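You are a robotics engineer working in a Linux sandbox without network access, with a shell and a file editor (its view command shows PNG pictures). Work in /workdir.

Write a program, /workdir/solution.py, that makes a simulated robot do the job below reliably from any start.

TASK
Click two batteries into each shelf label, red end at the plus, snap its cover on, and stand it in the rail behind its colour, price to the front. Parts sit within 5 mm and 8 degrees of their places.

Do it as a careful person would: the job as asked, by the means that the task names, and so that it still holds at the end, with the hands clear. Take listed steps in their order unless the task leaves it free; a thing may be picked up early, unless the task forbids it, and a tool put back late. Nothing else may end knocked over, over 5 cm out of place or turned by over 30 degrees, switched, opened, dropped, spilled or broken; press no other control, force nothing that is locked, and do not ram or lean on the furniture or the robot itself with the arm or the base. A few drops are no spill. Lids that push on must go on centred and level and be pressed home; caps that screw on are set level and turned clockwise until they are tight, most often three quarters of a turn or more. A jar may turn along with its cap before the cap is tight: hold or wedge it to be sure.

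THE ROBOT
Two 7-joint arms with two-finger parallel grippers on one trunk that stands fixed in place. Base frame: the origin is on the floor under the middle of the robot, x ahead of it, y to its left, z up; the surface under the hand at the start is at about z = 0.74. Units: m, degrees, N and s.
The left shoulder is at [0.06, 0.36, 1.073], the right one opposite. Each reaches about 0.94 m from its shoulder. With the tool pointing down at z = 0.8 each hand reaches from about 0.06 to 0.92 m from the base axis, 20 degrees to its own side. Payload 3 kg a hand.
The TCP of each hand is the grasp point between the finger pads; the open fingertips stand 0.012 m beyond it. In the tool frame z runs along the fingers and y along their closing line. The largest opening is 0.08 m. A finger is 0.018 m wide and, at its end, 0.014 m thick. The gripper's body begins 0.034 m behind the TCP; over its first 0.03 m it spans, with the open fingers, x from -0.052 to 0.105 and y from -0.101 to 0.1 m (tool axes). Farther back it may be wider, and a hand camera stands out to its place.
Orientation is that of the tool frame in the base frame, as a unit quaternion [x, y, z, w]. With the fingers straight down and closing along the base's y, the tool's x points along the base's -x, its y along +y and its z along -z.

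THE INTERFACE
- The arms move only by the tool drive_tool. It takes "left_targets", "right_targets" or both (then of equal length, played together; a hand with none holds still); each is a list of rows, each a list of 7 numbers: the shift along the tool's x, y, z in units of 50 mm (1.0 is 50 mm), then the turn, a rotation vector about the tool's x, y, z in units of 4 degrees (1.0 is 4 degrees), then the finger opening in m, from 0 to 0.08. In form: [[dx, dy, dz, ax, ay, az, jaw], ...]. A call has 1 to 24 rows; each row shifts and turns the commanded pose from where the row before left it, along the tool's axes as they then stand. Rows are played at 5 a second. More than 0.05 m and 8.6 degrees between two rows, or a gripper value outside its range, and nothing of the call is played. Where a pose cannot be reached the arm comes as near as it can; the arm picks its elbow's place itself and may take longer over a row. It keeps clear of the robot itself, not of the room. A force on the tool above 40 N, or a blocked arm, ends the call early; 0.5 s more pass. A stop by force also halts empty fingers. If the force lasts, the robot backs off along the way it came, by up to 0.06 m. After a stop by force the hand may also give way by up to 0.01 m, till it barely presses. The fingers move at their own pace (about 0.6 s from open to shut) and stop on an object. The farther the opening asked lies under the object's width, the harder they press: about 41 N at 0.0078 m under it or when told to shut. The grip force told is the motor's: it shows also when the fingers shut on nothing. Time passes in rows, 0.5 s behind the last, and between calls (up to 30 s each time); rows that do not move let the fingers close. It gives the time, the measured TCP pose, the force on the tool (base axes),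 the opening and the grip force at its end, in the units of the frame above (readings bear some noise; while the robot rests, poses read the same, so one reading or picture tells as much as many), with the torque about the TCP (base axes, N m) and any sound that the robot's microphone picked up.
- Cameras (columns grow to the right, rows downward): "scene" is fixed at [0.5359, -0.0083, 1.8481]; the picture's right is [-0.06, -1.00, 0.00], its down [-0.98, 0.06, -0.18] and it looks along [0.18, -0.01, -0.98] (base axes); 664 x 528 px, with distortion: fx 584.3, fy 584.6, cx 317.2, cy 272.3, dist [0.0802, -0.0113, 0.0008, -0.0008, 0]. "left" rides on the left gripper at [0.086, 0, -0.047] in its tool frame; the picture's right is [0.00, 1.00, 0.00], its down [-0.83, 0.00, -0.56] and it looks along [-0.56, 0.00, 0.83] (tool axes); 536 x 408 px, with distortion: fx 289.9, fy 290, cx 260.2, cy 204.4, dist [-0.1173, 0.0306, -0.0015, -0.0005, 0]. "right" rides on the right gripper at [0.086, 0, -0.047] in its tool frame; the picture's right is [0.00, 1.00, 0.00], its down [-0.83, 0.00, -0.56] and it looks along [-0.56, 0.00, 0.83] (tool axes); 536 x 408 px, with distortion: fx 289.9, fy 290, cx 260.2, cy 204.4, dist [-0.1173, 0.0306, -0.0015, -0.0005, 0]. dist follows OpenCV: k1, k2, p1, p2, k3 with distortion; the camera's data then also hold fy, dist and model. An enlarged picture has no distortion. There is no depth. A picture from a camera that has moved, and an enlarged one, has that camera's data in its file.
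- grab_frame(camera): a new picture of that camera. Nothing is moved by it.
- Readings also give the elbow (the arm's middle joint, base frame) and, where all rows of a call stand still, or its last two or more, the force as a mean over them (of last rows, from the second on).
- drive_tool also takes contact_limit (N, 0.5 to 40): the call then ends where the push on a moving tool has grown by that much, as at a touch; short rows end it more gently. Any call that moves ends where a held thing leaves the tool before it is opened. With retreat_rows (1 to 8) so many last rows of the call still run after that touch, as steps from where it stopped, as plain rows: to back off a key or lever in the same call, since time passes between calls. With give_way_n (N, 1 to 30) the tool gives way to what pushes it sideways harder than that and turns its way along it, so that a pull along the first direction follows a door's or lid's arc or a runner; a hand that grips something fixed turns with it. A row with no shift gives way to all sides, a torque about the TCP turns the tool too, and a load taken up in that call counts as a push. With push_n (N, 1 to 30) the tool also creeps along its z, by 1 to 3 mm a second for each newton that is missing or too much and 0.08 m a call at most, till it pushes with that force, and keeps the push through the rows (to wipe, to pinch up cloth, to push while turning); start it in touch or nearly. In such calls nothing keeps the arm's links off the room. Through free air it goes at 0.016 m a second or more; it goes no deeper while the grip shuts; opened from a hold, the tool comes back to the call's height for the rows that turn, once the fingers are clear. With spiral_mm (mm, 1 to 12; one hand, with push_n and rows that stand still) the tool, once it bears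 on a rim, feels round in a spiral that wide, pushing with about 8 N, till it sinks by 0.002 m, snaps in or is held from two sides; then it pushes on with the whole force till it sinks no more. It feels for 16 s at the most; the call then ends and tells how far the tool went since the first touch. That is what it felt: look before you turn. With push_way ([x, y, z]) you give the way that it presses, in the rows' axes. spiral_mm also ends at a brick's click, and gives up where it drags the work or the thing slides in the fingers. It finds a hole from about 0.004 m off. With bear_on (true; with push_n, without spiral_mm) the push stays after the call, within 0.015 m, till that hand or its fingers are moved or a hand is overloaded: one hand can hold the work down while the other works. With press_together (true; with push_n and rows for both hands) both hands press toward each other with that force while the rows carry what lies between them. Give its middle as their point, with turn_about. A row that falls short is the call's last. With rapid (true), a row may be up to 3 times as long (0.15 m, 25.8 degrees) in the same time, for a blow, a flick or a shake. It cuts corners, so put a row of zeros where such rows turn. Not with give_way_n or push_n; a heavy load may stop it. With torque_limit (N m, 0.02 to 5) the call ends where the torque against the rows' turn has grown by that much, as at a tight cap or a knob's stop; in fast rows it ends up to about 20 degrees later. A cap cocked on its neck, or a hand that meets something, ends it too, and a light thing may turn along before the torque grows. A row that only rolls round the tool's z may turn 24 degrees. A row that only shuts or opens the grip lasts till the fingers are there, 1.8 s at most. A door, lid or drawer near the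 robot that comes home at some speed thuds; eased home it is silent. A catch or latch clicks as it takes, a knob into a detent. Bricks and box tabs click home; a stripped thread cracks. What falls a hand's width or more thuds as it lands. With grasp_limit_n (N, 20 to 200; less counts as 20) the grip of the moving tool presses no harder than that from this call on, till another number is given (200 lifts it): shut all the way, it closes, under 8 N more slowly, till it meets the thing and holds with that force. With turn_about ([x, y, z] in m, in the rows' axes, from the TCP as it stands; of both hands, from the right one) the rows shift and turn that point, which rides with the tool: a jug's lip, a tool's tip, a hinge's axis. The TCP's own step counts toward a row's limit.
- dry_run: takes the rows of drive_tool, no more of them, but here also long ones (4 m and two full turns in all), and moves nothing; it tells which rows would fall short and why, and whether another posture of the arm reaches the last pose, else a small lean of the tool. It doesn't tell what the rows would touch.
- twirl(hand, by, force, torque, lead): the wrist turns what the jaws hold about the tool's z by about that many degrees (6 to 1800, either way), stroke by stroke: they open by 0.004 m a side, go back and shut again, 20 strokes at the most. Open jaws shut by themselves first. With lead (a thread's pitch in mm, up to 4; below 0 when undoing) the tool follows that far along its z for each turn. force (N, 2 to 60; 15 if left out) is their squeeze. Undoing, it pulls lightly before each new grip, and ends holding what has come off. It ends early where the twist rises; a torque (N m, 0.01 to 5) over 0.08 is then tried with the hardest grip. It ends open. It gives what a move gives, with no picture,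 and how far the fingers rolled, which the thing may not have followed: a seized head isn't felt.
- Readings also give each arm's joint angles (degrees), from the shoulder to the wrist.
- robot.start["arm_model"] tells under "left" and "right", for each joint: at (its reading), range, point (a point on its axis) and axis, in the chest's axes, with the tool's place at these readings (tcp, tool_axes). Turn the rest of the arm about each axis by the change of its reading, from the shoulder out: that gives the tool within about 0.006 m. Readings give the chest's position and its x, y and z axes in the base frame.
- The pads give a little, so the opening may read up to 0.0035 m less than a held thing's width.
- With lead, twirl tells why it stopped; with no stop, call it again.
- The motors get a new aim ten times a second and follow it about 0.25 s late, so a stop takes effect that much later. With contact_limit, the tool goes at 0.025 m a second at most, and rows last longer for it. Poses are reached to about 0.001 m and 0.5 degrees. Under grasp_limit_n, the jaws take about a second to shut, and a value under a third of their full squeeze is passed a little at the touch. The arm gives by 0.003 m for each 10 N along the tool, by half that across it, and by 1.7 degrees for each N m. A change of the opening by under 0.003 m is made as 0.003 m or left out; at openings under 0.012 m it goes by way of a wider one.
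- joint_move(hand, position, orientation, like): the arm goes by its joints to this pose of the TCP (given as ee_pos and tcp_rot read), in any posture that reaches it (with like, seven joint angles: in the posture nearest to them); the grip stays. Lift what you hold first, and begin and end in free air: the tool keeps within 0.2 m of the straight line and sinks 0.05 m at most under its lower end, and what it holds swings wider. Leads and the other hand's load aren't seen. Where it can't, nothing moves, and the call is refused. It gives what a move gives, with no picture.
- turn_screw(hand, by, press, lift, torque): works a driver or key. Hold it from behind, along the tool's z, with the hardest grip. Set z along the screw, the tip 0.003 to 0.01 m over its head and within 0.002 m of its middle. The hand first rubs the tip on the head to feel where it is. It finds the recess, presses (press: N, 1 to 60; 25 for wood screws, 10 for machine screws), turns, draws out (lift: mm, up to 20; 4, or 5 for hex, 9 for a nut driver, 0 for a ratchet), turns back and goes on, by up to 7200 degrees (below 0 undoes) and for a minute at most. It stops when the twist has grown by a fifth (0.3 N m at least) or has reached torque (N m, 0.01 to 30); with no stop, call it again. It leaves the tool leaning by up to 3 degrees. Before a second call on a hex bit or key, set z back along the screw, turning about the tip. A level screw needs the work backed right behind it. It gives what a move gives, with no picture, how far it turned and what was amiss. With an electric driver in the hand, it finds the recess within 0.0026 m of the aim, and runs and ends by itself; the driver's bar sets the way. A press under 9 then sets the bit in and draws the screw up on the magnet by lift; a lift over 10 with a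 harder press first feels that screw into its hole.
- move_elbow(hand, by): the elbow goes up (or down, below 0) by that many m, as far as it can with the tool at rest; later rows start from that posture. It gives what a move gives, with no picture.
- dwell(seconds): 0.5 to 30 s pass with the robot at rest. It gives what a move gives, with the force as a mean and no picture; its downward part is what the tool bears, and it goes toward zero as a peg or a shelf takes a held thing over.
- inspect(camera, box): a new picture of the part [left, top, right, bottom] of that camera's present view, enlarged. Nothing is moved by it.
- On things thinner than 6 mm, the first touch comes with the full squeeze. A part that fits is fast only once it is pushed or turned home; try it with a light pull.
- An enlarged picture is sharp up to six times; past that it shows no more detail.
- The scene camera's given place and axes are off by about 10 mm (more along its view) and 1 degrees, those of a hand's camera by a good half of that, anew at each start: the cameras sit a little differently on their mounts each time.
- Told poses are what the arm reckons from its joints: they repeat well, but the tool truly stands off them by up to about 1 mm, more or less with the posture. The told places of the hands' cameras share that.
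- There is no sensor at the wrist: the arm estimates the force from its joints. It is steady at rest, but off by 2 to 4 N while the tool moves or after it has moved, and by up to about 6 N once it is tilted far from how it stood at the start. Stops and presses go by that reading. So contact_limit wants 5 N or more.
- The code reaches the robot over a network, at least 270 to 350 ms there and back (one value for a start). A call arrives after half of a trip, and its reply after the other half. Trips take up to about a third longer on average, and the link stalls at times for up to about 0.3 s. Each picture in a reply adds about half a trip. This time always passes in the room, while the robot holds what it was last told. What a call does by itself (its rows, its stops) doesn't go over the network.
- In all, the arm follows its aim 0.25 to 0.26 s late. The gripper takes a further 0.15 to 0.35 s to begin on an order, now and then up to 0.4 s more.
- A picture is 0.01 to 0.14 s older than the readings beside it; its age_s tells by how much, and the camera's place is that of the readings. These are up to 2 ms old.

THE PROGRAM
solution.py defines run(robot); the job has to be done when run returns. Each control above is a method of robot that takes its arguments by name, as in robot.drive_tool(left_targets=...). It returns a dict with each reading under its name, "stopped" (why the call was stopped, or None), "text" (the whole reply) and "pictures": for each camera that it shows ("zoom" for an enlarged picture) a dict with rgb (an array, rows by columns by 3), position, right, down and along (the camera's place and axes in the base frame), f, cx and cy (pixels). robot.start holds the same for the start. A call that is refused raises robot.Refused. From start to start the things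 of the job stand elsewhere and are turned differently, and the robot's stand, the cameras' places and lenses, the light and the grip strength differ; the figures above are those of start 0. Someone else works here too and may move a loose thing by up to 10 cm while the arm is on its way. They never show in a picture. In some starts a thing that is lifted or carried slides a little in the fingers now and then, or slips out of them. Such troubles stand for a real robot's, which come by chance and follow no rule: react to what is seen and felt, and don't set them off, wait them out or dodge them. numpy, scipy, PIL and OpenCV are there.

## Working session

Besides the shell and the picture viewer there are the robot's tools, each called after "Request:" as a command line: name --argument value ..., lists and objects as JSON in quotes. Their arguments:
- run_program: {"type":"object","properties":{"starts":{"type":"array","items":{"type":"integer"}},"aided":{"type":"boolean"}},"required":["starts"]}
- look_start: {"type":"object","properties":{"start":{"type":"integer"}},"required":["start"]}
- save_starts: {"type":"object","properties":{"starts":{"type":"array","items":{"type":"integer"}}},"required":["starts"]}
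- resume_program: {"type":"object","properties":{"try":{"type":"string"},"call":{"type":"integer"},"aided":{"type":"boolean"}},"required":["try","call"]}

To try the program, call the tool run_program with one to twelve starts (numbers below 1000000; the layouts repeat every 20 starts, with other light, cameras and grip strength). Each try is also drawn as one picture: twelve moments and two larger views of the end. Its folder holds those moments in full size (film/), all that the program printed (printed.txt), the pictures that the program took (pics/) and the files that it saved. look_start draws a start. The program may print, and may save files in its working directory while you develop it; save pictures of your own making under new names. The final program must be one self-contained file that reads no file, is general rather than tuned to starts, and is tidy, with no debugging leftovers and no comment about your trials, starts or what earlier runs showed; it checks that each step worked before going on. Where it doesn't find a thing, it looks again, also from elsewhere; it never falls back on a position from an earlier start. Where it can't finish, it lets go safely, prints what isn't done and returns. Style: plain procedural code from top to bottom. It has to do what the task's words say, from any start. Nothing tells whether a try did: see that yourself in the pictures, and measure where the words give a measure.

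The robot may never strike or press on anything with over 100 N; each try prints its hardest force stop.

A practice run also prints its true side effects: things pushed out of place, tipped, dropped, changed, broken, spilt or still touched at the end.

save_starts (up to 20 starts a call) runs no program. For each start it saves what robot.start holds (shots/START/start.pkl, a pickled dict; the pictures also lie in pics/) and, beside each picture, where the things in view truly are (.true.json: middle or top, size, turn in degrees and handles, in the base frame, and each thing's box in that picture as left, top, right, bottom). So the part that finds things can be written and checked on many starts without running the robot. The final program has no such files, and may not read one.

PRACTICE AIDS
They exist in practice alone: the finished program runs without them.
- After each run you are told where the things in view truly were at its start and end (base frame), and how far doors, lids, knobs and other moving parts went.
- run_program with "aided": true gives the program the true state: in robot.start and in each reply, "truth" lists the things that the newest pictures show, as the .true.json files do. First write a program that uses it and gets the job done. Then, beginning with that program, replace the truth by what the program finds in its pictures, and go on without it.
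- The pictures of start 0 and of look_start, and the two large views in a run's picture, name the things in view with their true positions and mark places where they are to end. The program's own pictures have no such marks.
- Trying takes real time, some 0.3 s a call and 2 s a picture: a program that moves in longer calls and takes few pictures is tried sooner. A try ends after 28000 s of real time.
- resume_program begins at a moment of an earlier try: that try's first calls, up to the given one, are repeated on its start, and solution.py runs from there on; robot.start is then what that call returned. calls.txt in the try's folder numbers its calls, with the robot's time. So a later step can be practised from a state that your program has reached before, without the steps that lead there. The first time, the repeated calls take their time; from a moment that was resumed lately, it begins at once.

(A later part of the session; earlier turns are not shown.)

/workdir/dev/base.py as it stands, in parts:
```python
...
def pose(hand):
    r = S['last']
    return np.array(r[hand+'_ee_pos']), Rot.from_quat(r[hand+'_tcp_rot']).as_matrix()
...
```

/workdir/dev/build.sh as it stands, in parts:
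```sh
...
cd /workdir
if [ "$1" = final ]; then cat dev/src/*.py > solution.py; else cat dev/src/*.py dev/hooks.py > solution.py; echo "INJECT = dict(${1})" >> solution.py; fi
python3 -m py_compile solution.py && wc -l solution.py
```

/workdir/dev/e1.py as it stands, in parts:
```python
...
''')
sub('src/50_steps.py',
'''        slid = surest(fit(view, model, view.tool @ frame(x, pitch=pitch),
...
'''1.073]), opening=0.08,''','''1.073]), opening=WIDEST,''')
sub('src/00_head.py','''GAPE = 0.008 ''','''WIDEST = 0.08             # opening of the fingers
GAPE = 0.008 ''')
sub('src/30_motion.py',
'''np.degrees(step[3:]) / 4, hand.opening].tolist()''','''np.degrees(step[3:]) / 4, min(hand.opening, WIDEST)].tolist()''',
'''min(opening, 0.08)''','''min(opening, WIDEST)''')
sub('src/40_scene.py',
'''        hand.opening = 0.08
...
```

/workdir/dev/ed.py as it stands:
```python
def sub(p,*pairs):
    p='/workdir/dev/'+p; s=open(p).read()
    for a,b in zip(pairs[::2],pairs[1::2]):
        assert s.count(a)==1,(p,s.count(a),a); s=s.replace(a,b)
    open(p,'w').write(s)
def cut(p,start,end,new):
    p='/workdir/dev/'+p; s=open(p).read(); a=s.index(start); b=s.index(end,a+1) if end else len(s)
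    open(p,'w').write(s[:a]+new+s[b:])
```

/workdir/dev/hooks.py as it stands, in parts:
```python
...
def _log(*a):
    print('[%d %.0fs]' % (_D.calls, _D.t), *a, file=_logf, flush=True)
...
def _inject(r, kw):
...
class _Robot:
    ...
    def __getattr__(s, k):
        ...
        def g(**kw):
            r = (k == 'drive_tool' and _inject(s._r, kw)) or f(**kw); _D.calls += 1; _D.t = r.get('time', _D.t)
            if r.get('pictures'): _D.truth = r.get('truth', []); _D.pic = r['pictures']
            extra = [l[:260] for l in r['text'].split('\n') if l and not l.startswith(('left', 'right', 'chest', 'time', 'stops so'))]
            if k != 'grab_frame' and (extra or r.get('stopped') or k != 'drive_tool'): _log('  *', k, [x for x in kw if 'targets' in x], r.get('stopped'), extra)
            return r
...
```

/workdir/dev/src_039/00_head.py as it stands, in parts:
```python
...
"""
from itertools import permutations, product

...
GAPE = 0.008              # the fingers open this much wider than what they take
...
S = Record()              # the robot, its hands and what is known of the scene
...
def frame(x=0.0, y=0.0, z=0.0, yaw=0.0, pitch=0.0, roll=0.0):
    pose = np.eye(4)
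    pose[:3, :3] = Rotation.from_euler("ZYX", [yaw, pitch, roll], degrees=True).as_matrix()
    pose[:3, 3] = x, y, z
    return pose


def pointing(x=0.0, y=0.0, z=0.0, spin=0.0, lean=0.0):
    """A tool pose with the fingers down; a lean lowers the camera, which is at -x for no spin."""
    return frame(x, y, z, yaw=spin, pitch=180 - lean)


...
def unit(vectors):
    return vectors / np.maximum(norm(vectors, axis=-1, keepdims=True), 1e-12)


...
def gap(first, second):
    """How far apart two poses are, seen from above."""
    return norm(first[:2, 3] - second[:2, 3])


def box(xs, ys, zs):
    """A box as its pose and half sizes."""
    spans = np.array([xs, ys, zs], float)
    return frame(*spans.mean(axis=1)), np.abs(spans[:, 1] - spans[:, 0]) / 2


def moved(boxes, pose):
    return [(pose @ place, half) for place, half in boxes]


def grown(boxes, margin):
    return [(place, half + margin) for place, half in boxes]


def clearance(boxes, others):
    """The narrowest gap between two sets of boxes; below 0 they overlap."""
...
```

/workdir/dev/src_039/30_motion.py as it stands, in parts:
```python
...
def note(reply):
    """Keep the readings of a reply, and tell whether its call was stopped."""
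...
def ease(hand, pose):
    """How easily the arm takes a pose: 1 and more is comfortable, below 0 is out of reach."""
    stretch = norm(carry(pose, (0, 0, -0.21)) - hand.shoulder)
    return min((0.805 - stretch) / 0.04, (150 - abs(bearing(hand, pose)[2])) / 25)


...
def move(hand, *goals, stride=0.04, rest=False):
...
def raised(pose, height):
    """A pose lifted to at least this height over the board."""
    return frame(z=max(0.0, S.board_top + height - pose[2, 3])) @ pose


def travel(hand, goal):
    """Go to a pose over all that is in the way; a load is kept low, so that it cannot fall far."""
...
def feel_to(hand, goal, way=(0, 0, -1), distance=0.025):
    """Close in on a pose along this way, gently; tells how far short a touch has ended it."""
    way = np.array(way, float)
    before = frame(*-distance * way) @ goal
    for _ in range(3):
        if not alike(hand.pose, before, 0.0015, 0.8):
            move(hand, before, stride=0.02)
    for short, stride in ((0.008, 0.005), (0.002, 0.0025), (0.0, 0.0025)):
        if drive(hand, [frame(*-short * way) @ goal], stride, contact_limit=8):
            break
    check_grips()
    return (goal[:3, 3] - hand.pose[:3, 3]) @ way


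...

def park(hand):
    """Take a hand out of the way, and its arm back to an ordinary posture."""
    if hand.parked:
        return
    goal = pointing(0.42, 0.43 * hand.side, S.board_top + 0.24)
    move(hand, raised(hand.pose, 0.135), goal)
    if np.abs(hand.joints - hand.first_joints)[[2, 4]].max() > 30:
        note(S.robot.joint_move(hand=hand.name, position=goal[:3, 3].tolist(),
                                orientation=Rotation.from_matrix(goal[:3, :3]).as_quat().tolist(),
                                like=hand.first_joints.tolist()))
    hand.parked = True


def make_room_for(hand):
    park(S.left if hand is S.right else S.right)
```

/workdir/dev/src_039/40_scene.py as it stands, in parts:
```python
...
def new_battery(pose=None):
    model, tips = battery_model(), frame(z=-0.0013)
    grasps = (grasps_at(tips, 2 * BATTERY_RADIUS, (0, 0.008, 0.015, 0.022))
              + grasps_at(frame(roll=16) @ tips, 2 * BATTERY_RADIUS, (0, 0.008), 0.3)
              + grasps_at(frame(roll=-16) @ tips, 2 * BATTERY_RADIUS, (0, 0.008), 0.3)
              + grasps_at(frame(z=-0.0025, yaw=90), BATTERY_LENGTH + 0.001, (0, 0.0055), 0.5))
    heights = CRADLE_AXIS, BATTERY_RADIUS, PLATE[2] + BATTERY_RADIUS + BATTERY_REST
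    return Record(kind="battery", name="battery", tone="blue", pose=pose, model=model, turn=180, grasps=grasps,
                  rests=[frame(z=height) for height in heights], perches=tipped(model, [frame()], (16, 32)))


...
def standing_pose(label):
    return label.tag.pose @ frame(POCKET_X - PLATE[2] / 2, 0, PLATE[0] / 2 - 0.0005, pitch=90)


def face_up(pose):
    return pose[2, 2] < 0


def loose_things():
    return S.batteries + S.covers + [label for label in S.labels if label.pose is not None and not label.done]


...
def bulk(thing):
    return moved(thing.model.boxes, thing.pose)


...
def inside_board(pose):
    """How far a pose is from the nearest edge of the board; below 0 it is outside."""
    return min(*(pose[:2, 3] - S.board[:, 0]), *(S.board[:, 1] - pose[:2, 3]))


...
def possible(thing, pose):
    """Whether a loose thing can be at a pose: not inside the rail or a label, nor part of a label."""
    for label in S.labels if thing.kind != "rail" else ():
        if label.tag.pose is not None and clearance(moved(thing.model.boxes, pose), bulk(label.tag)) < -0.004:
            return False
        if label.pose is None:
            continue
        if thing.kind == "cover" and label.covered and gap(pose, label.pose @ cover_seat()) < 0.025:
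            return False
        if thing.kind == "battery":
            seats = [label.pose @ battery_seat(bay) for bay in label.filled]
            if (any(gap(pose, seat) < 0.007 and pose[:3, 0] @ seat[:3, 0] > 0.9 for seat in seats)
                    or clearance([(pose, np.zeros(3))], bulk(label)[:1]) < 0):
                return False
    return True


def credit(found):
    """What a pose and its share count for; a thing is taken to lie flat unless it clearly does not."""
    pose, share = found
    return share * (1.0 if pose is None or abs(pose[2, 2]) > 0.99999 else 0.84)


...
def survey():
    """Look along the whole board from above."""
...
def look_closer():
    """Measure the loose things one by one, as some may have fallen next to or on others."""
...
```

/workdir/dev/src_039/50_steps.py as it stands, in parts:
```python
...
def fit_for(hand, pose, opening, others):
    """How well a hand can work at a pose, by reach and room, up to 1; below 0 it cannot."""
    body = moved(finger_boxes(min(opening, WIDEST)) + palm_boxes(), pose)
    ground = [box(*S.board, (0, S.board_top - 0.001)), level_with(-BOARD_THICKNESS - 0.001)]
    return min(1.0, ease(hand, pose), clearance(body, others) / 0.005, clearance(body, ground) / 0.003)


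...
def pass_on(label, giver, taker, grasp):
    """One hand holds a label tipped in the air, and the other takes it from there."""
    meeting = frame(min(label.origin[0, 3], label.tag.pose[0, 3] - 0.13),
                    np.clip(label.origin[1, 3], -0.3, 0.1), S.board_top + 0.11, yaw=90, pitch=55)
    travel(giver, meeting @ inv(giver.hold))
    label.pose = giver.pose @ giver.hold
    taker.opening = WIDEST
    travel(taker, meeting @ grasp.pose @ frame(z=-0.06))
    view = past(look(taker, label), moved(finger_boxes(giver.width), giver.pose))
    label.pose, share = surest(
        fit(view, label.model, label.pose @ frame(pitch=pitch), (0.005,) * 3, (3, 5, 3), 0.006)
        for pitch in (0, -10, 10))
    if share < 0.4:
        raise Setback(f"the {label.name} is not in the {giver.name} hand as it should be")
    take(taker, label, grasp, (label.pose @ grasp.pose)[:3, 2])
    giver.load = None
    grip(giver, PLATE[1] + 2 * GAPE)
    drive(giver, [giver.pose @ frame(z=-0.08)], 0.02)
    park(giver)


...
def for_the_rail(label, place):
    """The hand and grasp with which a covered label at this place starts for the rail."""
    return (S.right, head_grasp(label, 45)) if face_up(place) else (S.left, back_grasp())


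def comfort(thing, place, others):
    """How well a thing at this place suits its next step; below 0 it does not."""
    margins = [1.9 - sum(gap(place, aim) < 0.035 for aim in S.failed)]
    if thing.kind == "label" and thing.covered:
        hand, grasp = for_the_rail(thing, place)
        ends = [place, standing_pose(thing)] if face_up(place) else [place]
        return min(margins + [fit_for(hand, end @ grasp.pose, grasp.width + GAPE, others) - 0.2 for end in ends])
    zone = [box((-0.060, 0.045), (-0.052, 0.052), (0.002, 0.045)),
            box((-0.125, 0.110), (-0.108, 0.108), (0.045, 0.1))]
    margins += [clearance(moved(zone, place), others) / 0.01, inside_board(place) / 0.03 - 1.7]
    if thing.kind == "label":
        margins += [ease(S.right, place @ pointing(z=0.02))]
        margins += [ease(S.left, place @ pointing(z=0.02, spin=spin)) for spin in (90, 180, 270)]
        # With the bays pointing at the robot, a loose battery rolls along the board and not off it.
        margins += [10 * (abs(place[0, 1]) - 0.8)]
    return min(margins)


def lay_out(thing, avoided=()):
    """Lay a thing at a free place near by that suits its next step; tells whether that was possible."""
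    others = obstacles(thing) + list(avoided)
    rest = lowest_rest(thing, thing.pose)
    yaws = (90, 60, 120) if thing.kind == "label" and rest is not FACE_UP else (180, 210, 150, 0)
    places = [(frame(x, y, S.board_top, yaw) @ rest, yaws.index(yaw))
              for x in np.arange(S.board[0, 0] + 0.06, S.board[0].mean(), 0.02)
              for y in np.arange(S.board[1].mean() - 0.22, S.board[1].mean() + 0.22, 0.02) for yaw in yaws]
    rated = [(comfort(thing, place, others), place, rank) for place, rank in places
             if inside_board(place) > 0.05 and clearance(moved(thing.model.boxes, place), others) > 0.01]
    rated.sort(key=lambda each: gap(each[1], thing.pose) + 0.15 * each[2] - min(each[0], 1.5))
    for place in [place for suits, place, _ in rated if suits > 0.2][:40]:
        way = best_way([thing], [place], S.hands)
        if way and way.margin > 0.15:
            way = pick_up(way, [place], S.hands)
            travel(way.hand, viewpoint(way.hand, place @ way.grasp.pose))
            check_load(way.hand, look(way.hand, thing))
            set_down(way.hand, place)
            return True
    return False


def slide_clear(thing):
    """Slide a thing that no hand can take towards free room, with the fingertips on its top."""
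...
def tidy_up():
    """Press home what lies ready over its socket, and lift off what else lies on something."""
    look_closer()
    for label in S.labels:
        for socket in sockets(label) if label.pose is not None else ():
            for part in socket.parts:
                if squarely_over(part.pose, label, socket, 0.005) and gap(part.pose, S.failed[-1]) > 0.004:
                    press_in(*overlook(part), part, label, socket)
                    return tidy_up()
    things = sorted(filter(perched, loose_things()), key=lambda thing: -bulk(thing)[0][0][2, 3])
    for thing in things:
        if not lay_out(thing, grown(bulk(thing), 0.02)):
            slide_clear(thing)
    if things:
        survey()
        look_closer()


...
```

View /workdir/m1.png

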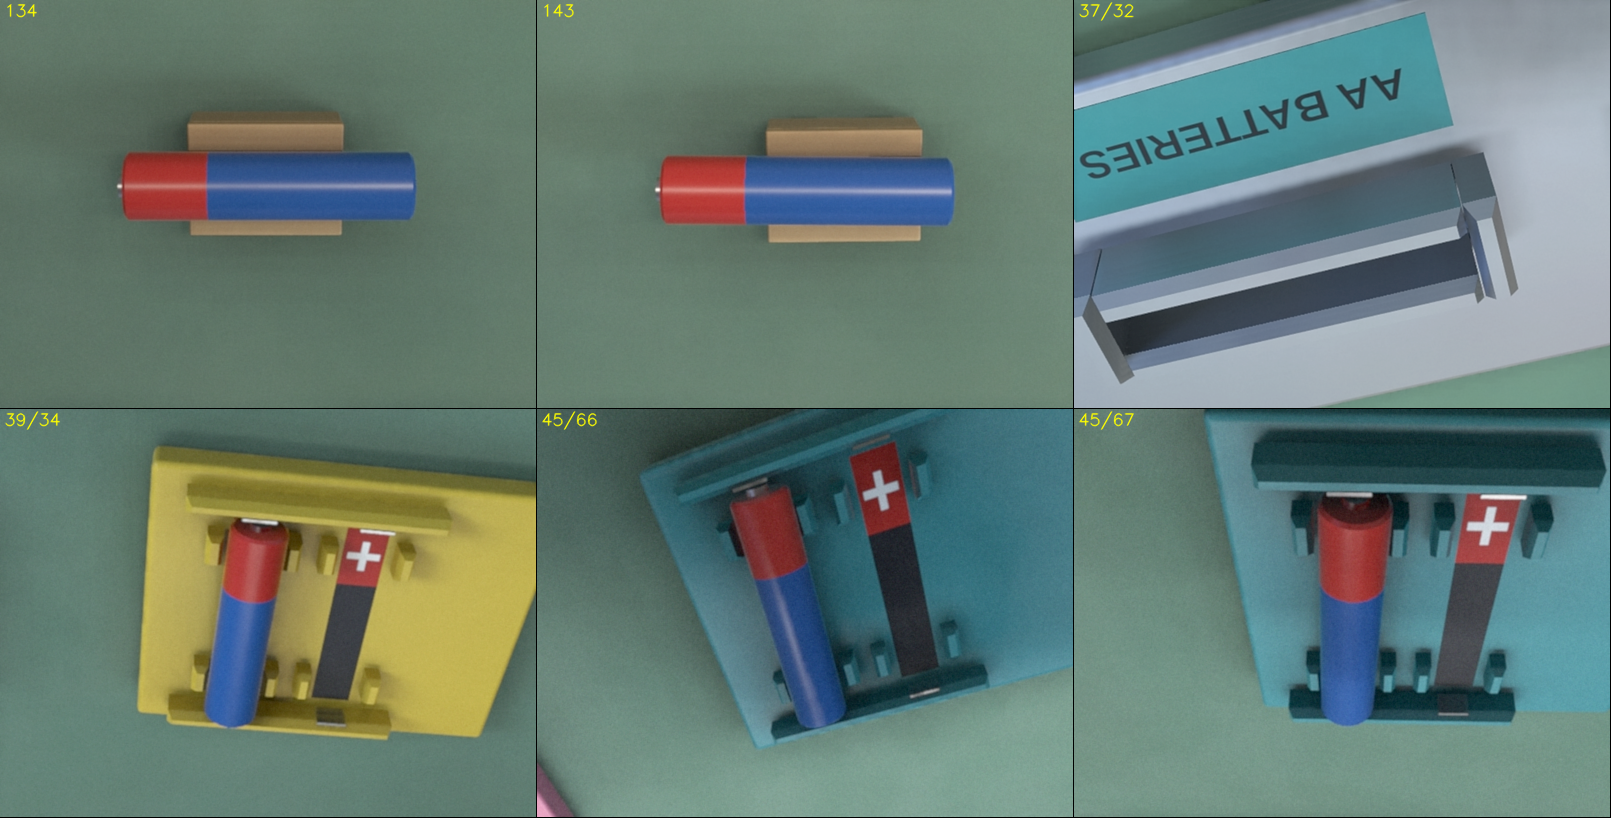

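```bash
cd /workdir/dev; python3 - <<'E'
from ed import *
sub('src/40_scene.py',
'''abs(pose[2, 2]) > 0.99999 else''','''abs(pose[2, 2]) > 1 - 1e-9 else''',
'''BATTERY_LENGTH + 0.001, (0, 0.0055), 0.5))''','''BATTERY_LENGTH + 0.001, (0, 0.004), 1.2))''',
'''gap(pose, seat) < 0.007 and pose[:3, 0] @ seat[:3, 0] > 0.9 for seat in seats)''',
'''gap(pose, seat) < 0.007 and unit(pose[:2, 0]) @ seat[:2, 0] > 0.9 for seat in seats)''')
cut('src/30_motion.py','def park(hand)','def make_room_for','''def swing(hand, goal):
    """Go to a pose in free air by the joints, so that the arm ends in an ordinary posture."""
    ordinary = np.r_[hand.first_joints[0], 45, hand.first_joints[2:]]
    note(S.robot.joint_move(hand=hand.name, position=goal[:3, 3].tolist(), like=ordinary.tolist(),
                            orientation=Rotation.from_matrix(goal[:3, :3]).as_quat().tolist()))
    hand.parked = False


def park(hand):
    """Take a hand out of the way, and untwist its arm."""
    if hand.parked:
        return
    goal = pointing(0.42, 0.43 * hand.side, S.board_top + 0.24)
    move(hand, raised(hand.pose, 0.135), goal)
    if np.abs(hand.joints - hand.first_joints)[[2, 4]].max() > 30:
        swing(hand, goal)
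    hand.parked = True


''')
sub('src/50_steps.py',
'''    travel(taker, meeting @ grasp.pose @ frame(z=-0.06))
''','''    swing(taker, meeting @ grasp.pose @ frame(z=-0.13))
    move(taker, meeting @ grasp.pose @ frame(z=-0.06), rest=True)
''',
'''    things = sorted(filter(perched, loose_things()), key=lambda thing: -bulk(thing)[0][0][2, 3])
    for thing in things:
        if not lay_out(thing, grown(bulk(thing), 0.02)):
            slide_clear(thing)
    if things:
        survey()
        look_closer()
''','''    for _ in range(3):
        thing = max(filter(perched, loose_things()), key=lambda each: bulk(each)[0][0][2, 3], default=None)
        if thing is None:
            return
        if not lay_out(thing, grown(bulk(thing), 0.02)):
            slide_clear(thing)
        survey()
        look_closer()
''')
cut('src/50_steps.py','def comfort(','def lay_out(','''def comfort(thing, place, others):
    """How well a thing at this place suits its next step; below 0 it does not."""
    margins = [1.9 - sum(gap(place, aim) < 0.035 for aim in S.failed)]
    if thing.kind != "label":
        margins += [clearance(moved(thing.model.boxes, place), others) / 0.025 - 0.5]
    elif thing.covered:
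        hand, grasp = for_the_rail(thing, place)
        ends = [place, standing_pose(thing)] if face_up(place) else [place]
        margins += [fit_for(hand, end @ grasp.pose, grasp.width + GAPE, others) - 0.2 for end in ends]
    else:
        zone = [box((-0.060, 0.045), (-0.052, 0.052), (0.002, 0.045)),
                box((-0.125, 0.110), (-0.108, 0.108), (0.045, 0.1))]
        margins += [clearance(moved(zone, place), others) / 0.01, inside_board(place) / 0.03 - 1.7,
                    ease(S.right, place @ pointing(z=0.02))]
        margins += [ease(S.left, place @ pointing(z=0.02, spin=spin)) for spin in (90, 180, 270)]
        # With the bays pointing at the robot, a loose battery rolls along the board and not off it.
        margins += [10 * (abs(place[0, 1]) - 0.8)]
    return min(margins)


''')
E
grep -n "def pass_on" -A12 src/50_steps.py; grep -n "def lay_out" -A22 src/50_steps.py
```

```text
135:def pass_on(label, giver, taker, grasp):
136-    """One hand holds a label tipped in the air, and the other takes it from there."""
137-    meeting = frame(min(label.origin[0, 3], label.tag.pose[0, 3] - 0.13),
138-                    np.clip(label.origin[1, 3], -0.3, 0.1), S.board_top + 0.11, yaw=90, pitch=55)
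139-    travel(giver, meeting @ inv(giver.hold))
140-    label.pose = giver.pose @ giver.hold
141-    taker.opening = WIDEST
142-    swing(taker, meeting @ grasp.pose @ frame(z=-0.13))
143-    move(taker, meeting @ grasp.pose @ frame(z=-0.06), rest=True)
144-    view = past(look(taker, label), moved(finger_boxes(giver.width), giver.pose))
145-    label.pose, share = surest(
146-        fit(view, label.model, label.pose @ frame(pitch=pitch), (0.005,) * 3, (3, 5, 3), 0.006)
147-        for pitch in (0, -10, 10))
216:def lay_out(thing, avoided=()):
217-    """Lay a thing at a free place near by that suits its next step; tells whether that was possible."""
218-    others = obstacles(thing) + list(avoided)
219-    rest = lowest_rest(thing, thing.pose)
220-    yaws = (90, 60, 120) if thing.kind == "label" and rest is not FACE_UP else (180, 210, 150, 0)
221-    places = [(frame(x, y, S.board_top, yaw) @ rest, yaws.index(yaw))
222-              for x in np.arange(S.board[0, 0] + 0.06, S.board[0].mean(), 0.02)
223-              for y in np.arange(S.board[1].mean() - 0.22, S.board[1].mean() + 0.22, 0.02) for yaw in yaws]
224-    rated = [(comfort(thing, place, others), place, rank) for place, rank in places
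225-             if inside_board(place) > 0.05 and clearance(moved(thing.model.boxes, place), others) > 0.01]
226-    rated.sort(key=lambda each: gap(each[1], thing.pose) + 0.15 * each[2] - min(each[0], 1.5))
227-    for place in [place for suits, place, _ in rated if suits > 0.2][:40]:
228-        way = best_way([thing], [place], S.hands)
229-        if way and way.margin > 0.15:
230-            way = pick_up(way, [place], S.hands)
231-            travel(way.hand, viewpoint(way.hand, place @ way.grasp.pose))
232-            check_load(way.hand, look(way.hand, thing))
233-            set_down(way.hand, place)
234-            return True
235-    return False
236-
237-
238-def slide_clear(thing):
```

```bash
cd /workdir/dev; python3 - <<'E'
from ed import *
cut('src/30_motion.py','def swing(','def park(','''def swing(hand, goal):
    """Go to a pose in free air by the joints, if that can be done, to end in an ordinary posture."""
    ordinary = np.r_[hand.first_joints[0], 45, hand.first_joints[2:]]
    with suppress(S.robot.Refused):
        note(S.robot.joint_move(hand=hand.name, position=goal[:3, 3].tolist(), like=ordinary.tolist(),
                                orientation=Rotation.from_matrix(goal[:3, :3]).as_quat().tolist()))


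''')
sub('src/00_head.py','from itertools','from contextlib import suppress\nfrom itertools')
sub('src/50_steps.py',
'''    move(taker, meeting @ grasp.pose @ frame(z=-0.06), rest=True)
''','''    travel(taker, meeting @ grasp.pose @ frame(z=-0.06))
''',
'''    travel(giver, meeting @ inv(giver.hold))
''','''    make_room_for(giver)
    travel(giver, meeting @ inv(giver.hold))
''')
sub('hooks.py','''            r = (k == 'drive_tool' and _inject(s._r, kw)) or f(**kw); _D''','''            try: r = (k == 'drive_tool' and _inject(s._r, kw)) or f(**kw)
            except s.Refused as e: _log('!! REFUSED', k, str(e)[:300]); print('REFUSED', k); raise
            _D''',
"""('left', 'right', 'chest', 'time', 'stops so'))]""","""('left_', 'right_', 'left joints', 'right joints', 'chest', 'time', 'stops so'))]""")
E
sh build.sh
```

```text
1655 solution.py
```

Request:
run_program --starts '[42,48,40,51]' --aided true

```text
start 42: the program ran to its end; ended at 840 s after 455 calls; force stops 0; side effects: none; picture: runs/040_start42/film.png
truly, at the start (base frame, m): shelf label middle [0.678, -0.164, 0.755], turned 157.0 degrees; shelf label middle [0.686, 0.06, 0.755], turned 90.0 degrees; shelf label middle [0.686, -0.05, 0.755], turned 90.0 degrees; battery middle [0.813, 0.31, 0.761], turned -90.0 degrees; battery middle [0.813, 0.21, 0.761], turned 90.0 degrees; battery cover middle [0.823, -0.31, 0.755], turned -90.0 degrees; battery middle [0.733, 0.31, 0.761], turned 90.0 degrees; battery middle [0.733, 0.21, 0.761], turned -90.0 degrees; battery cover middle [0.728, -0.355, 0.755], turned 54.0 degrees; battery middle [0.653, 0.31, 0.761], turned -90.0 degrees; battery middle [0.653, 0.21, 0.761], turned 90.0 degrees; battery cover middle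 [0.643, -0.31, 0.755], turned -90.0 degrees; green kit board middle [0.733, -0.05, 0.749], turned -90.0 degrees; label rail middle [0.828, -0.05, 0.761], turned -90.0 degrees
truly, at the end (base frame, m): shelf label middle [0.833, 0.045, 0.798], turned 90.0 degrees; shelf label middle [0.833, -0.051, 0.798], turned 90.0 degrees; shelf label middle [0.833, -0.145, 0.798], turned 90.0 degrees; battery middle [0.84, 0.045, 0.816], turned 90.0 degrees; battery middle [0.839, 0.045, 0.795], turned 90.0 degrees; battery cover middle [0.841, 0.045, 0.806], turned -90.0 degrees; battery middle [0.839, -0.145, 0.795], turned 90.0 degrees; battery middle [0.84, -0.145, 0.816], turned 90.0 degrees; battery cover middle [0.841, -0.145, 0.806], turned -90.0 degrees; battery middle [0.839, -0.051, 0.795], turned 90.0 degrees; battery middle [0.84, -0.051, 0.816], turned 90.0 degrees; battery cover middle [0.841, -0.051, 0.806], turned -90.0 degrees
Looking again: the cover is not where it was.
calls 455 looks 88 time 839.9 cpu 74

start 48: the program ran to its end; ended at 824 s after 422 calls; force stops 0; side effects: none; picture: runs/040_start48/film.png
truly, at the start (base frame, m): shelf label middle [0.487, -0.182, 0.755], turned -87.0 degrees; shelf label middle [0.505, 0.046, 0.755], turned -20.0 degrees; shelf label middle [0.486, -0.1, 0.755], turned 90.0 degrees; battery middle [0.613, 0.26, 0.761], turned -90.0 degrees; battery middle [0.613, 0.16, 0.761], turned 90.0 degrees; battery cover middle [0.605, -0.351, 0.755], turned -13.0 degrees; battery middle [0.533, 0.26, 0.761], turned 90.0 degrees; battery middle [0.533, 0.16, 0.761], turned -90.0 degrees; battery cover middle [0.523, -0.511, 0.755], turned 32.0 degrees; battery middle [0.453, 0.26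, 0.761], turned -90.0 degrees; battery middle [0.453, 0.16, 0.761], turned 90.0 degrees; battery cover middle [0.443, -0.36, 0.755], turned -90.0 degrees; label rail middle [0.628, -0.1, 0.761], turned -90.0 degrees; green kit board middle [0.533, -0.1, 0.749], turned -90.0 degrees; shelf label leaflet middle [0.856, -0.01, 0.873], turned -81.0 degrees
truly, at the end (base frame, m): shelf label middle [0.634, -0.004, 0.798], turned 90.0 degrees; shelf label middle [0.633, -0.099, 0.798], turned 90.0 degrees; shelf label middle [0.633, -0.195, 0.798], turned 90.0 degrees; battery middle [0.639, -0.004, 0.795], turned 90.0 degrees; battery middle [0.64, -0.004, 0.816], turned 90.0 degrees; battery cover middle [0.641, -0.195, 0.806], turned -90.0 degrees; battery middle [0.639, -0.195, 0.795], turned 90.0 degrees; battery middle [0.639, -0.099, 0.795], turned 90.0 degrees; battery cover middle [0.642, -0.004, 0.806], turned -90.0 degrees; battery middle [0.64, -0.195, 0.816], turned 90.0 degrees; battery middle [0.64, -0.099, 0.816], turned 90.0 degrees; battery cover middle [0.642, -0.099, 0.805], turned -90.0 degrees; green kit board middle [0.533, -0.1, 0.749], turned -90.0 degrees; security tag middle [0.448, -0.79, 0.75], turned -110.0 degrees
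calls 422 looks 73 time 823.5 cpu 81

start 40: the program ran to its end; ended at 773 s after 420 calls; force stops 0; side effects: none; picture: runs/040_start40/film.png
truly, at the start (base frame, m): shelf label middle [0.699, -0.201, 0.755], turned 154.0 degrees; shelf label middle [0.7, 0.026, 0.755], turned 81.0 degrees; shelf label middle [0.686, -0.1, 0.755], turned 90.0 degrees; battery middle [0.813, 0.26, 0.761], turned -90.0 degrees; battery middle [0.813, 0.16, 0.761], turned 90.0 degrees; battery cover middle [0.826, -0.377, 0.755], turned 46.0 degrees; battery middle [0.733, 0.26, 0.761], turned 90.0 degrees; battery middle [0.733, 0.16, 0.761], turned -90.0 degrees; battery cover middle [0.733, -0.46, 0.755], turned -90.0 degrees; battery middle [0.653, 0.26, 0.761], turned -90.0 degrees; battery middle [0.653, 0.16, 0.761], turned 90.0 degrees; battery cover middle [0.643, -0.36, 0.755], turned -90.0 degrees; green kit board middle [0.733, -0.1, 0.749], turned -90.0 degrees; label rail middle [0.828, -0.1, 0.761], turned -90.0 degrees
truly, at the end (base frame, m): shelf label middle [0.833, -0.004, 0.798], turned 90.0 degrees; shelf label middle [0.833, -0.101, 0.798], turned 90.0 degrees; shelf label middle [0.833, -0.195, 0.798], turned 90.0 degrees; battery middle [0.84, -0.004, 0.816], turned 90.0 degrees; battery middle [0.839, -0.004, 0.795], turned 91.0 degrees; battery cover middle [0.841, -0.004, 0.806], turned 90.0 degrees; battery middle [0.839, -0.195, 0.795], turned 90.0 degrees; battery middle [0.839, -0.101, 0.795], turned 90.0 degrees; battery cover middle [0.841, -0.195, 0.806], turned -90.0 degrees; battery middle [0.84, -0.195, 0.816], turned 90.0 degrees; battery middle [0.84, -0.101, 0.816], turned 90.0 degrees; battery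 cover middle [0.841, -0.101, 0.805], turned -90.0 degrees
calls 420 looks 73 time 772.6 cpu 69

start 51: the program ran to its end; ended at 808 s after 441 calls; force stops 0; side effects: none; picture: runs/040_start51/film.png
truly, at the start (base frame, m): shelf label middle [0.586, -0.36, 0.755], turned 90.0 degrees; shelf label middle [0.589, -0.162, 0.755], turned 167.0 degrees; shelf label middle [0.601, -0.251, 0.755], turned 86.0 degrees; battery middle [0.713, 0.11, 0.761], turned -90.0 degrees; battery middle [0.713, 0.01, 0.761], turned 90.0 degrees; battery cover middle [0.723, -0.51, 0.755], turned -90.0 degrees; battery middle [0.633, 0.11, 0.761], turned 90.0 degrees; battery middle [0.633, 0.01, 0.761], turned -90.0 degrees; battery cover middle [0.641, -0.586, 0.755], turned -131.0 degrees; battery middle [0.553, 0.11, 0.761], turned -90.0 degrees; battery middle [0.553, 0.01, 0.761], turned 90.0 degrees; battery cover middle [0.543, -0.51, 0.755], turned -90.0 degrees; green kit board middle [0.633, -0.25, 0.749], turned -90.0 degrees; label rail middle [0.728, -0.25, 0.761], turned -90.0 degrees
truly, at the end (base frame, m): shelf label middle [0.733, -0.154, 0.798], turned 90.0 degrees; shelf label middle [0.733, -0.249, 0.798], turned 90.0 degrees; shelf label middle [0.733, -0.345, 0.798], turned 90.0 degrees; battery middle [0.739, -0.154, 0.795], turned 90.0 degrees; battery middle [0.74, -0.154, 0.816], turned 90.0 degrees; battery cover middle [0.741, -0.154, 0.806], turned -90.0 degrees; battery cover middle [0.741, -0.345, 0.806], turned 90.0 degrees; battery cover middle [0.741, -0.249, 0.806], turned -90.0 degrees; green kit board middle [0.633, -0.25, 0.749], turned -90.0 degrees; label rail middle [0.728, -0.25, 0.761],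 turned -90.0 degrees
Looking again: the cover is not where it was.
calls 441 looks 80 time 807.7 cpu 59
```

```bash
cd /workdir/runs; for d in 040_*; do echo $d; grep -A4 "pass left\|== stand_in" $d/log.txt | grep "look [0-9]" | sed 's/.*q //; s/  */ /g' | tr '\n' ' '; echo; grep "SETBACK\|REFUSED\|out of reach" $d/log.txt | cut -c1-200; done; grep -h "  take \[" 040_*/log.txt | sed 's/  */ /g' | cut -c1-150
```

```text
040_start40
[-44. 81. 75. 107. -34. 31. -64.] [ 9. 56. 14. 73. -31. 35. 38.] [-54. 83. 79. 112. -43. 39. -60.] [ -8. 55. 28. 77. -40. 40. 34.] [-56. 86. 77. 112. -28. 34. -75.] [ 29. 61. -6. 63. -15. 32. 39.] 
040_start42
[-41. 86. 76. 107. -41. 28. -59.] [ 16. 58. 10. 68. -30. 34. 41.] [-51. 84. 78. 109. -42. 37. -60.] [ -4. 56. 28. 75. -43. 40. 40.] [-57. 90. 77. 113. -28. 34. -77.] [ 40. 68. -19. 54. -1. 32. 37.] 
[104 212s] !! SETBACK the cover is not where it was [0.0, 0.0]
040_start48
[-54. 73. 76. 138. -71. 22. -22.] [-28. 46. 56. 114. -66. 44. 67.] [106. -56. -99. 151. -28. 18. -63.] [ 147. -35. -132. 122. -56. 32. 55.] [ 87. -67. -97. 152. -38. 34. -66.] [ 160. -58. -118. 102. -74. 56. 73.] 
040_start51
[-74. 78. 81. 132. -48. 41. -56.] [-31. 46. 44. 104. -53. 39. 42.] [-79. 78. 81. 132. -46. 43. -61.] [-40. 44. 45. 106. -51. 37. 33.] [-79. 78. 81. 133. -46. 43. -60.] [-18. 47. 41. 98. -50. 41. 47.] 
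[358 648s] !! SETBACK the cover is not where it was [0.0, 0.0, 0.14, 0.12, 0.14, 0.12]
[144 295s] take [672.9 22.3 857.6 90.2 55.1 -0.2] err [-0.2 0.5 -0.1] trueyaw -180.0 tilt 55 [0.87, 0.87, 0.87]
[269 512s] take [665.5 -54.9 857.6 90.4 54.3 0.6] err [0.5 0.2 0. ] trueyaw 180.0 tilt 54 [0.8, 0.81, 0.8]
[393 726s] take [668.2 -55.6 858.3 90.7 54.8 0.3] err [ 0.2 0.6 -0.4] trueyaw -180.0 tilt 55 [0.87, 0.87, 0.87]
[181 359s] take [655.3 66.9 857.2 89.2 55.6 -0.6] err [ 0.3 0.1 -0.5] trueyaw 180.0 tilt 55 [0.87, 0.87, 0.87]
[304 575s] take [671.2 -29.7 857.6 90. 55.2 0. ] err [ 0.2 0.5 -0.1] trueyaw -180.0 tilt 55 [0.85, 0.85, 0.85]
[427 791s] take [663.4 -49.2 857.4 89.9 55.2 0.5] err [ 0.5 -0. -0.4] trueyaw 179.0 tilt 55 [0.87, 0.87, 0.87]
[143 309s] take [473.2 43.9 857. 90.6 55.1 1. ] err [-0.8 1. -0.7] trueyaw 180.0 tilt 55 [0.86, 0.86, 0.86]
[267 535s] take [473.5 -77.2 856.7 90.2 55.6 0.7] err [-0.5 1. -1.1] trueyaw -180.0 tilt 56 [0.85, 0.85, 0.85]
[393 764s] take [ 471.7 -175.2 857.1 90.7 54.8 0.3] err [-0.3 0.9 -1.6] trueyaw -179.0 tilt 55 [0.86, 0.85, 0.85]
[146 275s] take [ 571.2 -131.5 857.5 88.9 54.6 -0.9] err [ 0.2 -0.4 -0.1] trueyaw 180.0 tilt 55 [0.86, 0.86, 0.86]
[269 492s] take [ 572. -174.2 858.8 89.1 54.1 -0.8] err [ 1. -1.1 0.2] trueyaw 180.0 tilt 54 [0.59, 0.59, 0.59]
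[412 753s] take [ 568.1 -171.4 859.1 89.3 55.5 -0.3] err [ 0.1 -1.2 0.3] trueyaw 180.0 tilt 56 [0.86, 0.86, 0.86]
```

```bash
cd /workdir/dev; python3 - <<'E'
from ed import *
cut('src/30_motion.py','def swing(','def park(','''def swing(hand, goal, elbow_out=0):
    """Go to a pose in free air by the joints, if that can be done, with the elbow this far to the side."""
    like = hand.first_joints + elbow_out * np.array([0.7 * hand.side, 1, -hand.side, 0, 0, 0, 0])
    with suppress(S.robot.Refused):
        note(S.robot.joint_move(hand=hand.name, position=goal[:3, 3].tolist(), like=like.tolist(),
                                orientation=Rotation.from_matrix(goal[:3, :3]).as_quat().tolist()))


''')
sub('src/50_steps.py','''@ frame(z=-0.13))
''','''@ frame(z=-0.13), elbow_out=70)
''')
E
echo "_wrap('swing', lambda r, h, *a, **k: _log('  swung', h.name, h.joints.round()))" >> hooks.py; sh build.sh
```

```text
1656 solution.py
```

Request:
run_program --starts '[68,57,54,52,55,46]' --aided true

```text
start 68: the program ran to its end; ended at 819 s after 426 calls; force stops 0; side effects: none; picture: runs/041_start68/film.png
truly, at the start (base frame, m): shelf label middle [0.487, -0.182, 0.755], turned -87.0 degrees; shelf label middle [0.505, 0.046, 0.755], turned -20.0 degrees; shelf label middle [0.486, -0.1, 0.755], turned 90.0 degrees; battery middle [0.613, 0.26, 0.761], turned -90.0 degrees; battery middle [0.613, 0.16, 0.761], turned 90.0 degrees; battery cover middle [0.605, -0.351, 0.755], turned -13.0 degrees; battery middle [0.533, 0.26, 0.761], turned 90.0 degrees; battery middle [0.533, 0.16, 0.761], turned -90.0 degrees; battery cover middle [0.523, -0.511, 0.755], turned 32.0 degrees; battery middle [0.453, 0.26, 0.761], turned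 -90.0 degrees; battery middle [0.453, 0.16, 0.761], turned 90.0 degrees; battery cover middle [0.443, -0.36, 0.755], turned -90.0 degrees; label rail middle [0.628, -0.1, 0.761], turned -90.0 degrees; green kit board middle [0.533, -0.1, 0.749], turned -90.0 degrees; shelf label leaflet middle [0.856, -0.01, 0.873], turned -81.0 degrees
truly, at the end (base frame, m): shelf label middle [0.633, -0.005, 0.798], turned 90.0 degrees; shelf label middle [0.633, -0.1, 0.798], turned 90.0 degrees; shelf label middle [0.633, -0.195, 0.798], turned 90.0 degrees; battery middle [0.639, -0.005, 0.795], turned 90.0 degrees; battery middle [0.64, -0.005, 0.816], turned 90.0 degrees; battery cover middle [0.641, -0.195, 0.806], turned -90.0 degrees; battery middle [0.639, -0.195, 0.795], turned 90.0 degrees; battery middle [0.639, -0.1, 0.795], turned 90.0 degrees; battery cover middle [0.641, -0.005, 0.805], turned -90.0 degrees; battery middle [0.64, -0.195, 0.816], turned 90.0 degrees; battery middle [0.64, -0.1, 0.816], turned 90.0 degrees; battery cover middle [0.641, -0.1, 0.806], turned -90.0 degrees; green kit board middle [0.533, -0.1, 0.749], turned -90.0 degrees
calls 426 looks 73 time 818.8 cpu 60

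start 57: the program ran to its end; ended at 903 s after 468 calls; force stops 0; side effects: none; picture: runs/041_start57/film.png
truly, at the start (base frame, m): shelf label middle [0.536, -0.36, 0.755], turned 90.0 degrees; shelf label middle [0.545, -0.11, 0.755], turned 46.0 degrees; shelf label middle [0.549, -0.241, 0.755], turned 2.0 degrees; battery middle [0.663, 0.11, 0.761], turned -90.0 degrees; battery middle [0.663, 0.01, 0.761], turned 90.0 degrees; battery cover middle [0.673, -0.51, 0.755], turned -90.0 degrees; battery middle [0.583, 0.11, 0.761], turned 90.0 degrees; battery middle [0.583, 0.01, 0.761], turned -90.0 degrees; battery cover middle [0.583, -0.61, 0.755], turned -90.0 degrees; battery middle [0.503, 0.11, 0.761], turned -90.0 degrees; battery middle [0.503, 0.01, 0.761], turned 90.0 degrees; battery cover middle [0.493, -0.51, 0.755], turned -90.0 degrees; green kit board middle [0.583, -0.25, 0.749], turned -90.0 degrees; label rail middle [0.678, -0.25, 0.761], turned -90.0 degrees; shelf label leaflet middle [0.912, -0.277, 0.873], turned -79.0 degrees
truly, at the end (base frame, m): shelf label middle [0.683, -0.155, 0.798], turned 90.0 degrees; shelf label middle [0.683, -0.25, 0.798], turned 90.0 degrees; shelf label middle [0.683, -0.345, 0.798], turned 90.0 degrees; battery middle [0.689, -0.155, 0.795], turned 90.0 degrees; battery middle [0.69, -0.155, 0.816], turned 90.0 degrees; battery cover middle [0.691, -0.345, 0.806], turned -90.0 degrees; battery middle [0.689, -0.345, 0.795], turned 90.0 degrees; battery middle [0.69, -0.345, 0.816], turned 90.0 degrees; battery cover middle [0.691, -0.155, 0.806], turned -90.0 degrees; battery cover middle [0.691, -0.25, 0.806], turned -90.0 degrees; green kit board middle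 [0.583, -0.25, 0.749], turned -90.0 degrees; label rail middle [0.678, -0.25, 0.761], turned -90.0 degrees
Looking again: the fingers did not close on the teal label.
calls 468 looks 86 time 903.3 cpu 79

start 54: the program ran to its end; ended at 1001 s after 532 calls; force stops 0; side effects: none; picture: runs/041_start54/film.png
truly, at the start (base frame, m): shelf label middle [0.534, -0.173, 0.755], turned -103.0 degrees; shelf label middle [0.533, 0.096, 0.755], turned -169.0 degrees; shelf label middle [0.524, -0.03, 0.755], turned -10.0 degrees; battery middle [0.663, 0.31, 0.761], turned -90.0 degrees; battery middle [0.663, 0.21, 0.761], turned 90.0 degrees; battery cover middle [0.673, -0.31, 0.755], turned -90.0 degrees; battery middle [0.583, 0.31, 0.761], turned 90.0 degrees; battery middle [0.583, 0.21, 0.761], turned -90.0 degrees; battery cover middle [0.584, -0.436, 0.755], turned 18.0 degrees; battery middle [0.503, 0.31, 0.761], turned -90.0 degrees; battery middle [0.503, 0.21, 0.761], turned 90.0 degrees; battery cover middle [0.493, -0.31, 0.755], turned -90.0 degrees; label rail middle [0.678, -0.05, 0.761], turned -90.0 degrees; green kit board middle [0.583, -0.05, 0.749], turned -90.0 degrees; shelf label leaflet middle [0.903, -0.068, 0.873], turned -87.0 degrees
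truly, at the end (base frame, m): shelf label middle [0.683, 0.045, 0.798], turned 90.0 degrees; shelf label middle [0.683, -0.051, 0.798], turned 90.0 degrees; shelf label middle [0.683, -0.145, 0.798], turned 90.0 degrees; battery middle [0.689, 0.045, 0.795], turned 90.0 degrees; battery middle [0.69, 0.045, 0.816], turned 90.0 degrees; battery cover middle [0.691, 0.045, 0.805], turned -90.0 degrees; battery cover middle [0.691, -0.145, 0.806], turned -90.0 degrees; battery cover middle [0.691, -0.051, 0.806], turned -90.0 degrees; security tag middle [0.498, -0.74, 0.75], turned -110.0 degrees
Looking again: the pink label is not where it was.
Looking again: the cover cannot be set down.
Looking again: the battery has slipped out of the left hand.
calls 532 looks 110 time 1000.8 cpu 78

start 52: the program ran to its end; ended at 828 s after 429 calls; force stops 0; side effects: none; picture: runs/041_start52/film.png
truly, at the start (base frame, m): shelf label middle [0.686, -0.26, 0.755], turned 90.0 degrees; shelf label middle [0.676, -0.011, 0.755], turned 119.0 degrees; shelf label middle [0.688, -0.145, 0.755], turned 63.0 degrees; battery middle [0.813, 0.21, 0.761], turned -90.0 degrees; battery middle [0.813, 0.11, 0.761], turned 90.0 degrees; battery cover middle [0.823, -0.41, 0.755], turned -90.0 degrees; battery middle [0.733, 0.21, 0.761], turned 90.0 degrees; battery middle [0.733, 0.11, 0.761], turned -90.0 degrees; battery cover middle [0.742, -0.451, 0.755], turned 3.0 degrees; battery middle [0.653, 0.21, 0.761], turned -90.0 degrees; battery middle [0.653, 0.11, 0.761], turned 90.0 degrees; battery cover middle [0.643, -0.41, 0.755], turned -90.0 degrees; green kit board middle [0.733, -0.15, 0.749], turned -90.0 degrees; label rail middle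 [0.828, -0.15, 0.761], turned -90.0 degrees
truly, at the end (base frame, m): shelf label middle [0.833, -0.056, 0.798], turned 90.0 degrees; shelf label middle [0.833, -0.15, 0.798], turned 90.0 degrees; shelf label middle [0.833, -0.245, 0.798], turned 90.0 degrees; battery middle [0.841, -0.056, 0.816], turned 89.0 degrees; battery middle [0.839, -0.056, 0.795], turned 90.0 degrees; battery cover middle [0.841, -0.056, 0.806], turned -90.0 degrees; battery middle [0.839, -0.245, 0.795], turned 90.0 degrees; battery middle [0.84, -0.245, 0.816], turned 90.0 degrees; battery cover middle [0.841, -0.245, 0.806], turned -90.0 degrees; battery middle [0.839, -0.15, 0.795], turned 90.0 degrees; battery middle [0.84, -0.15, 0.816], turned 90.0 degrees; battery cover middle [0.841, -0.15, 0.805], turned -90.0 degrees
calls 429 looks 73 time 828.3 cpu 55

start 55: the program ran to its end; ended at 749 s after 421 calls; force stops 0; side effects: none; picture: runs/041_start55/film.png
truly, at the start (base frame, m): shelf label middle [0.686, -0.21, 0.755], turned 90.0 degrees; shelf label middle [0.681, -0.004, 0.755], turned -92.0 degrees; shelf label middle [0.705, -0.103, 0.755], turned 140.0 degrees; battery middle [0.813, 0.26, 0.761], turned -90.0 degrees; battery middle [0.813, 0.16, 0.761], turned 90.0 degrees; battery cover middle [0.823, -0.36, 0.755], turned -90.0 degrees; battery middle [0.733, 0.26, 0.761], turned 90.0 degrees; battery middle [0.733, 0.16, 0.761], turned -90.0 degrees; battery cover middle [0.723, -0.396, 0.755], turned -9.0 degrees; battery middle [0.653, 0.26, 0.761], turned -90.0 degrees; battery middle [0.653, 0.16, 0.761], turned 90.0 degrees; battery cover middle [0.643, -0.36, 0.755], turned -90.0 degrees; green kit board middle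 [0.733, -0.1, 0.749], turned -90.0 degrees; label rail middle [0.828, -0.1, 0.761], turned -90.0 degrees
truly, at the end (base frame, m): shelf label middle [0.833, -0.005, 0.798], turned 90.0 degrees; shelf label middle [0.833, -0.1, 0.798], turned 90.0 degrees; shelf label middle [0.833, -0.194, 0.798], turned 90.0 degrees; battery middle [0.84, -0.005, 0.816], turned 91.0 degrees; battery middle [0.839, -0.005, 0.795], turned 90.0 degrees; battery cover middle [0.841, -0.005, 0.806], turned -90.0 degrees; battery middle [0.838, -0.194, 0.795], turned 90.0 degrees; battery middle [0.84, -0.194, 0.816], turned 90.0 degrees; battery cover middle [0.841, -0.194, 0.806], turned -90.0 degrees; battery middle [0.839, -0.1, 0.795], turned 90.0 degrees; battery middle [0.84, -0.1, 0.816], turned 90.0 degrees; battery cover middle [0.841, -0.1, 0.806], turned -90.0 degrees
calls 421 looks 73 time 748.6 cpu 47

start 46: the program ran to its end; ended at 978 s after 527 calls; force stops 0; side effects: none; picture: runs/041_start46/film.png
truly, at the start (base frame, m): shelf label middle [0.573, -0.234, 0.755], turned 67.0 degrees; shelf label middle [0.594, -0.009, 0.755], turned 65.0 degrees; shelf label middle [0.586, -0.15, 0.755], turned 90.0 degrees; battery middle [0.713, 0.21, 0.761], turned -90.0 degrees; battery middle [0.713, 0.11, 0.761], turned 90.0 degrees; battery cover middle [0.73, -0.434, 0.755], turned 8.0 degrees; battery middle [0.633, 0.21, 0.761], turned 90.0 degrees; battery middle [0.633, 0.11, 0.761], turned -90.0 degrees; battery cover middle [0.639, -0.547, 0.755], turned -61.0 degrees; battery middle [0.553, 0.21, 0.761], turned -90.0 degrees; battery middle [0.553, 0.11, 0.761], turned 90.0 degrees; battery cover middle [0.557, -0.42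, 0.755], turned -114.0 degrees; green kit board middle [0.633, -0.15, 0.749], turned -90.0 degrees; label rail middle [0.728, -0.15, 0.761], turned -90.0 degrees; shelf label leaflet middle [0.965, -0.187, 0.873], turned -95.0 degrees
truly, at the end (base frame, m): shelf label middle [0.733, -0.055, 0.798], turned 90.0 degrees; shelf label middle [0.733, -0.149, 0.798], turned 90.0 degrees; shelf label middle [0.733, -0.245, 0.798], turned 90.0 degrees; battery middle [0.739, -0.055, 0.795], turned 90.0 degrees; battery middle [0.74, -0.055, 0.816], turned 90.0 degrees; battery cover middle [0.741, -0.245, 0.805], turned -90.0 degrees; battery cover middle [0.741, -0.055, 0.806], turned -90.0 degrees; battery cover middle [0.741, -0.149, 0.806], turned 90.0 degrees; green kit board middle [0.633, -0.15, 0.749], turned -90.0 degrees
Looking again: the battery has slipped out of the left hand.
Looking again: the battery has slipped out of the left hand.
Looking again: the battery has slipped out of the left hand.
calls 527 looks 107 time 977.4 cpu 87
```

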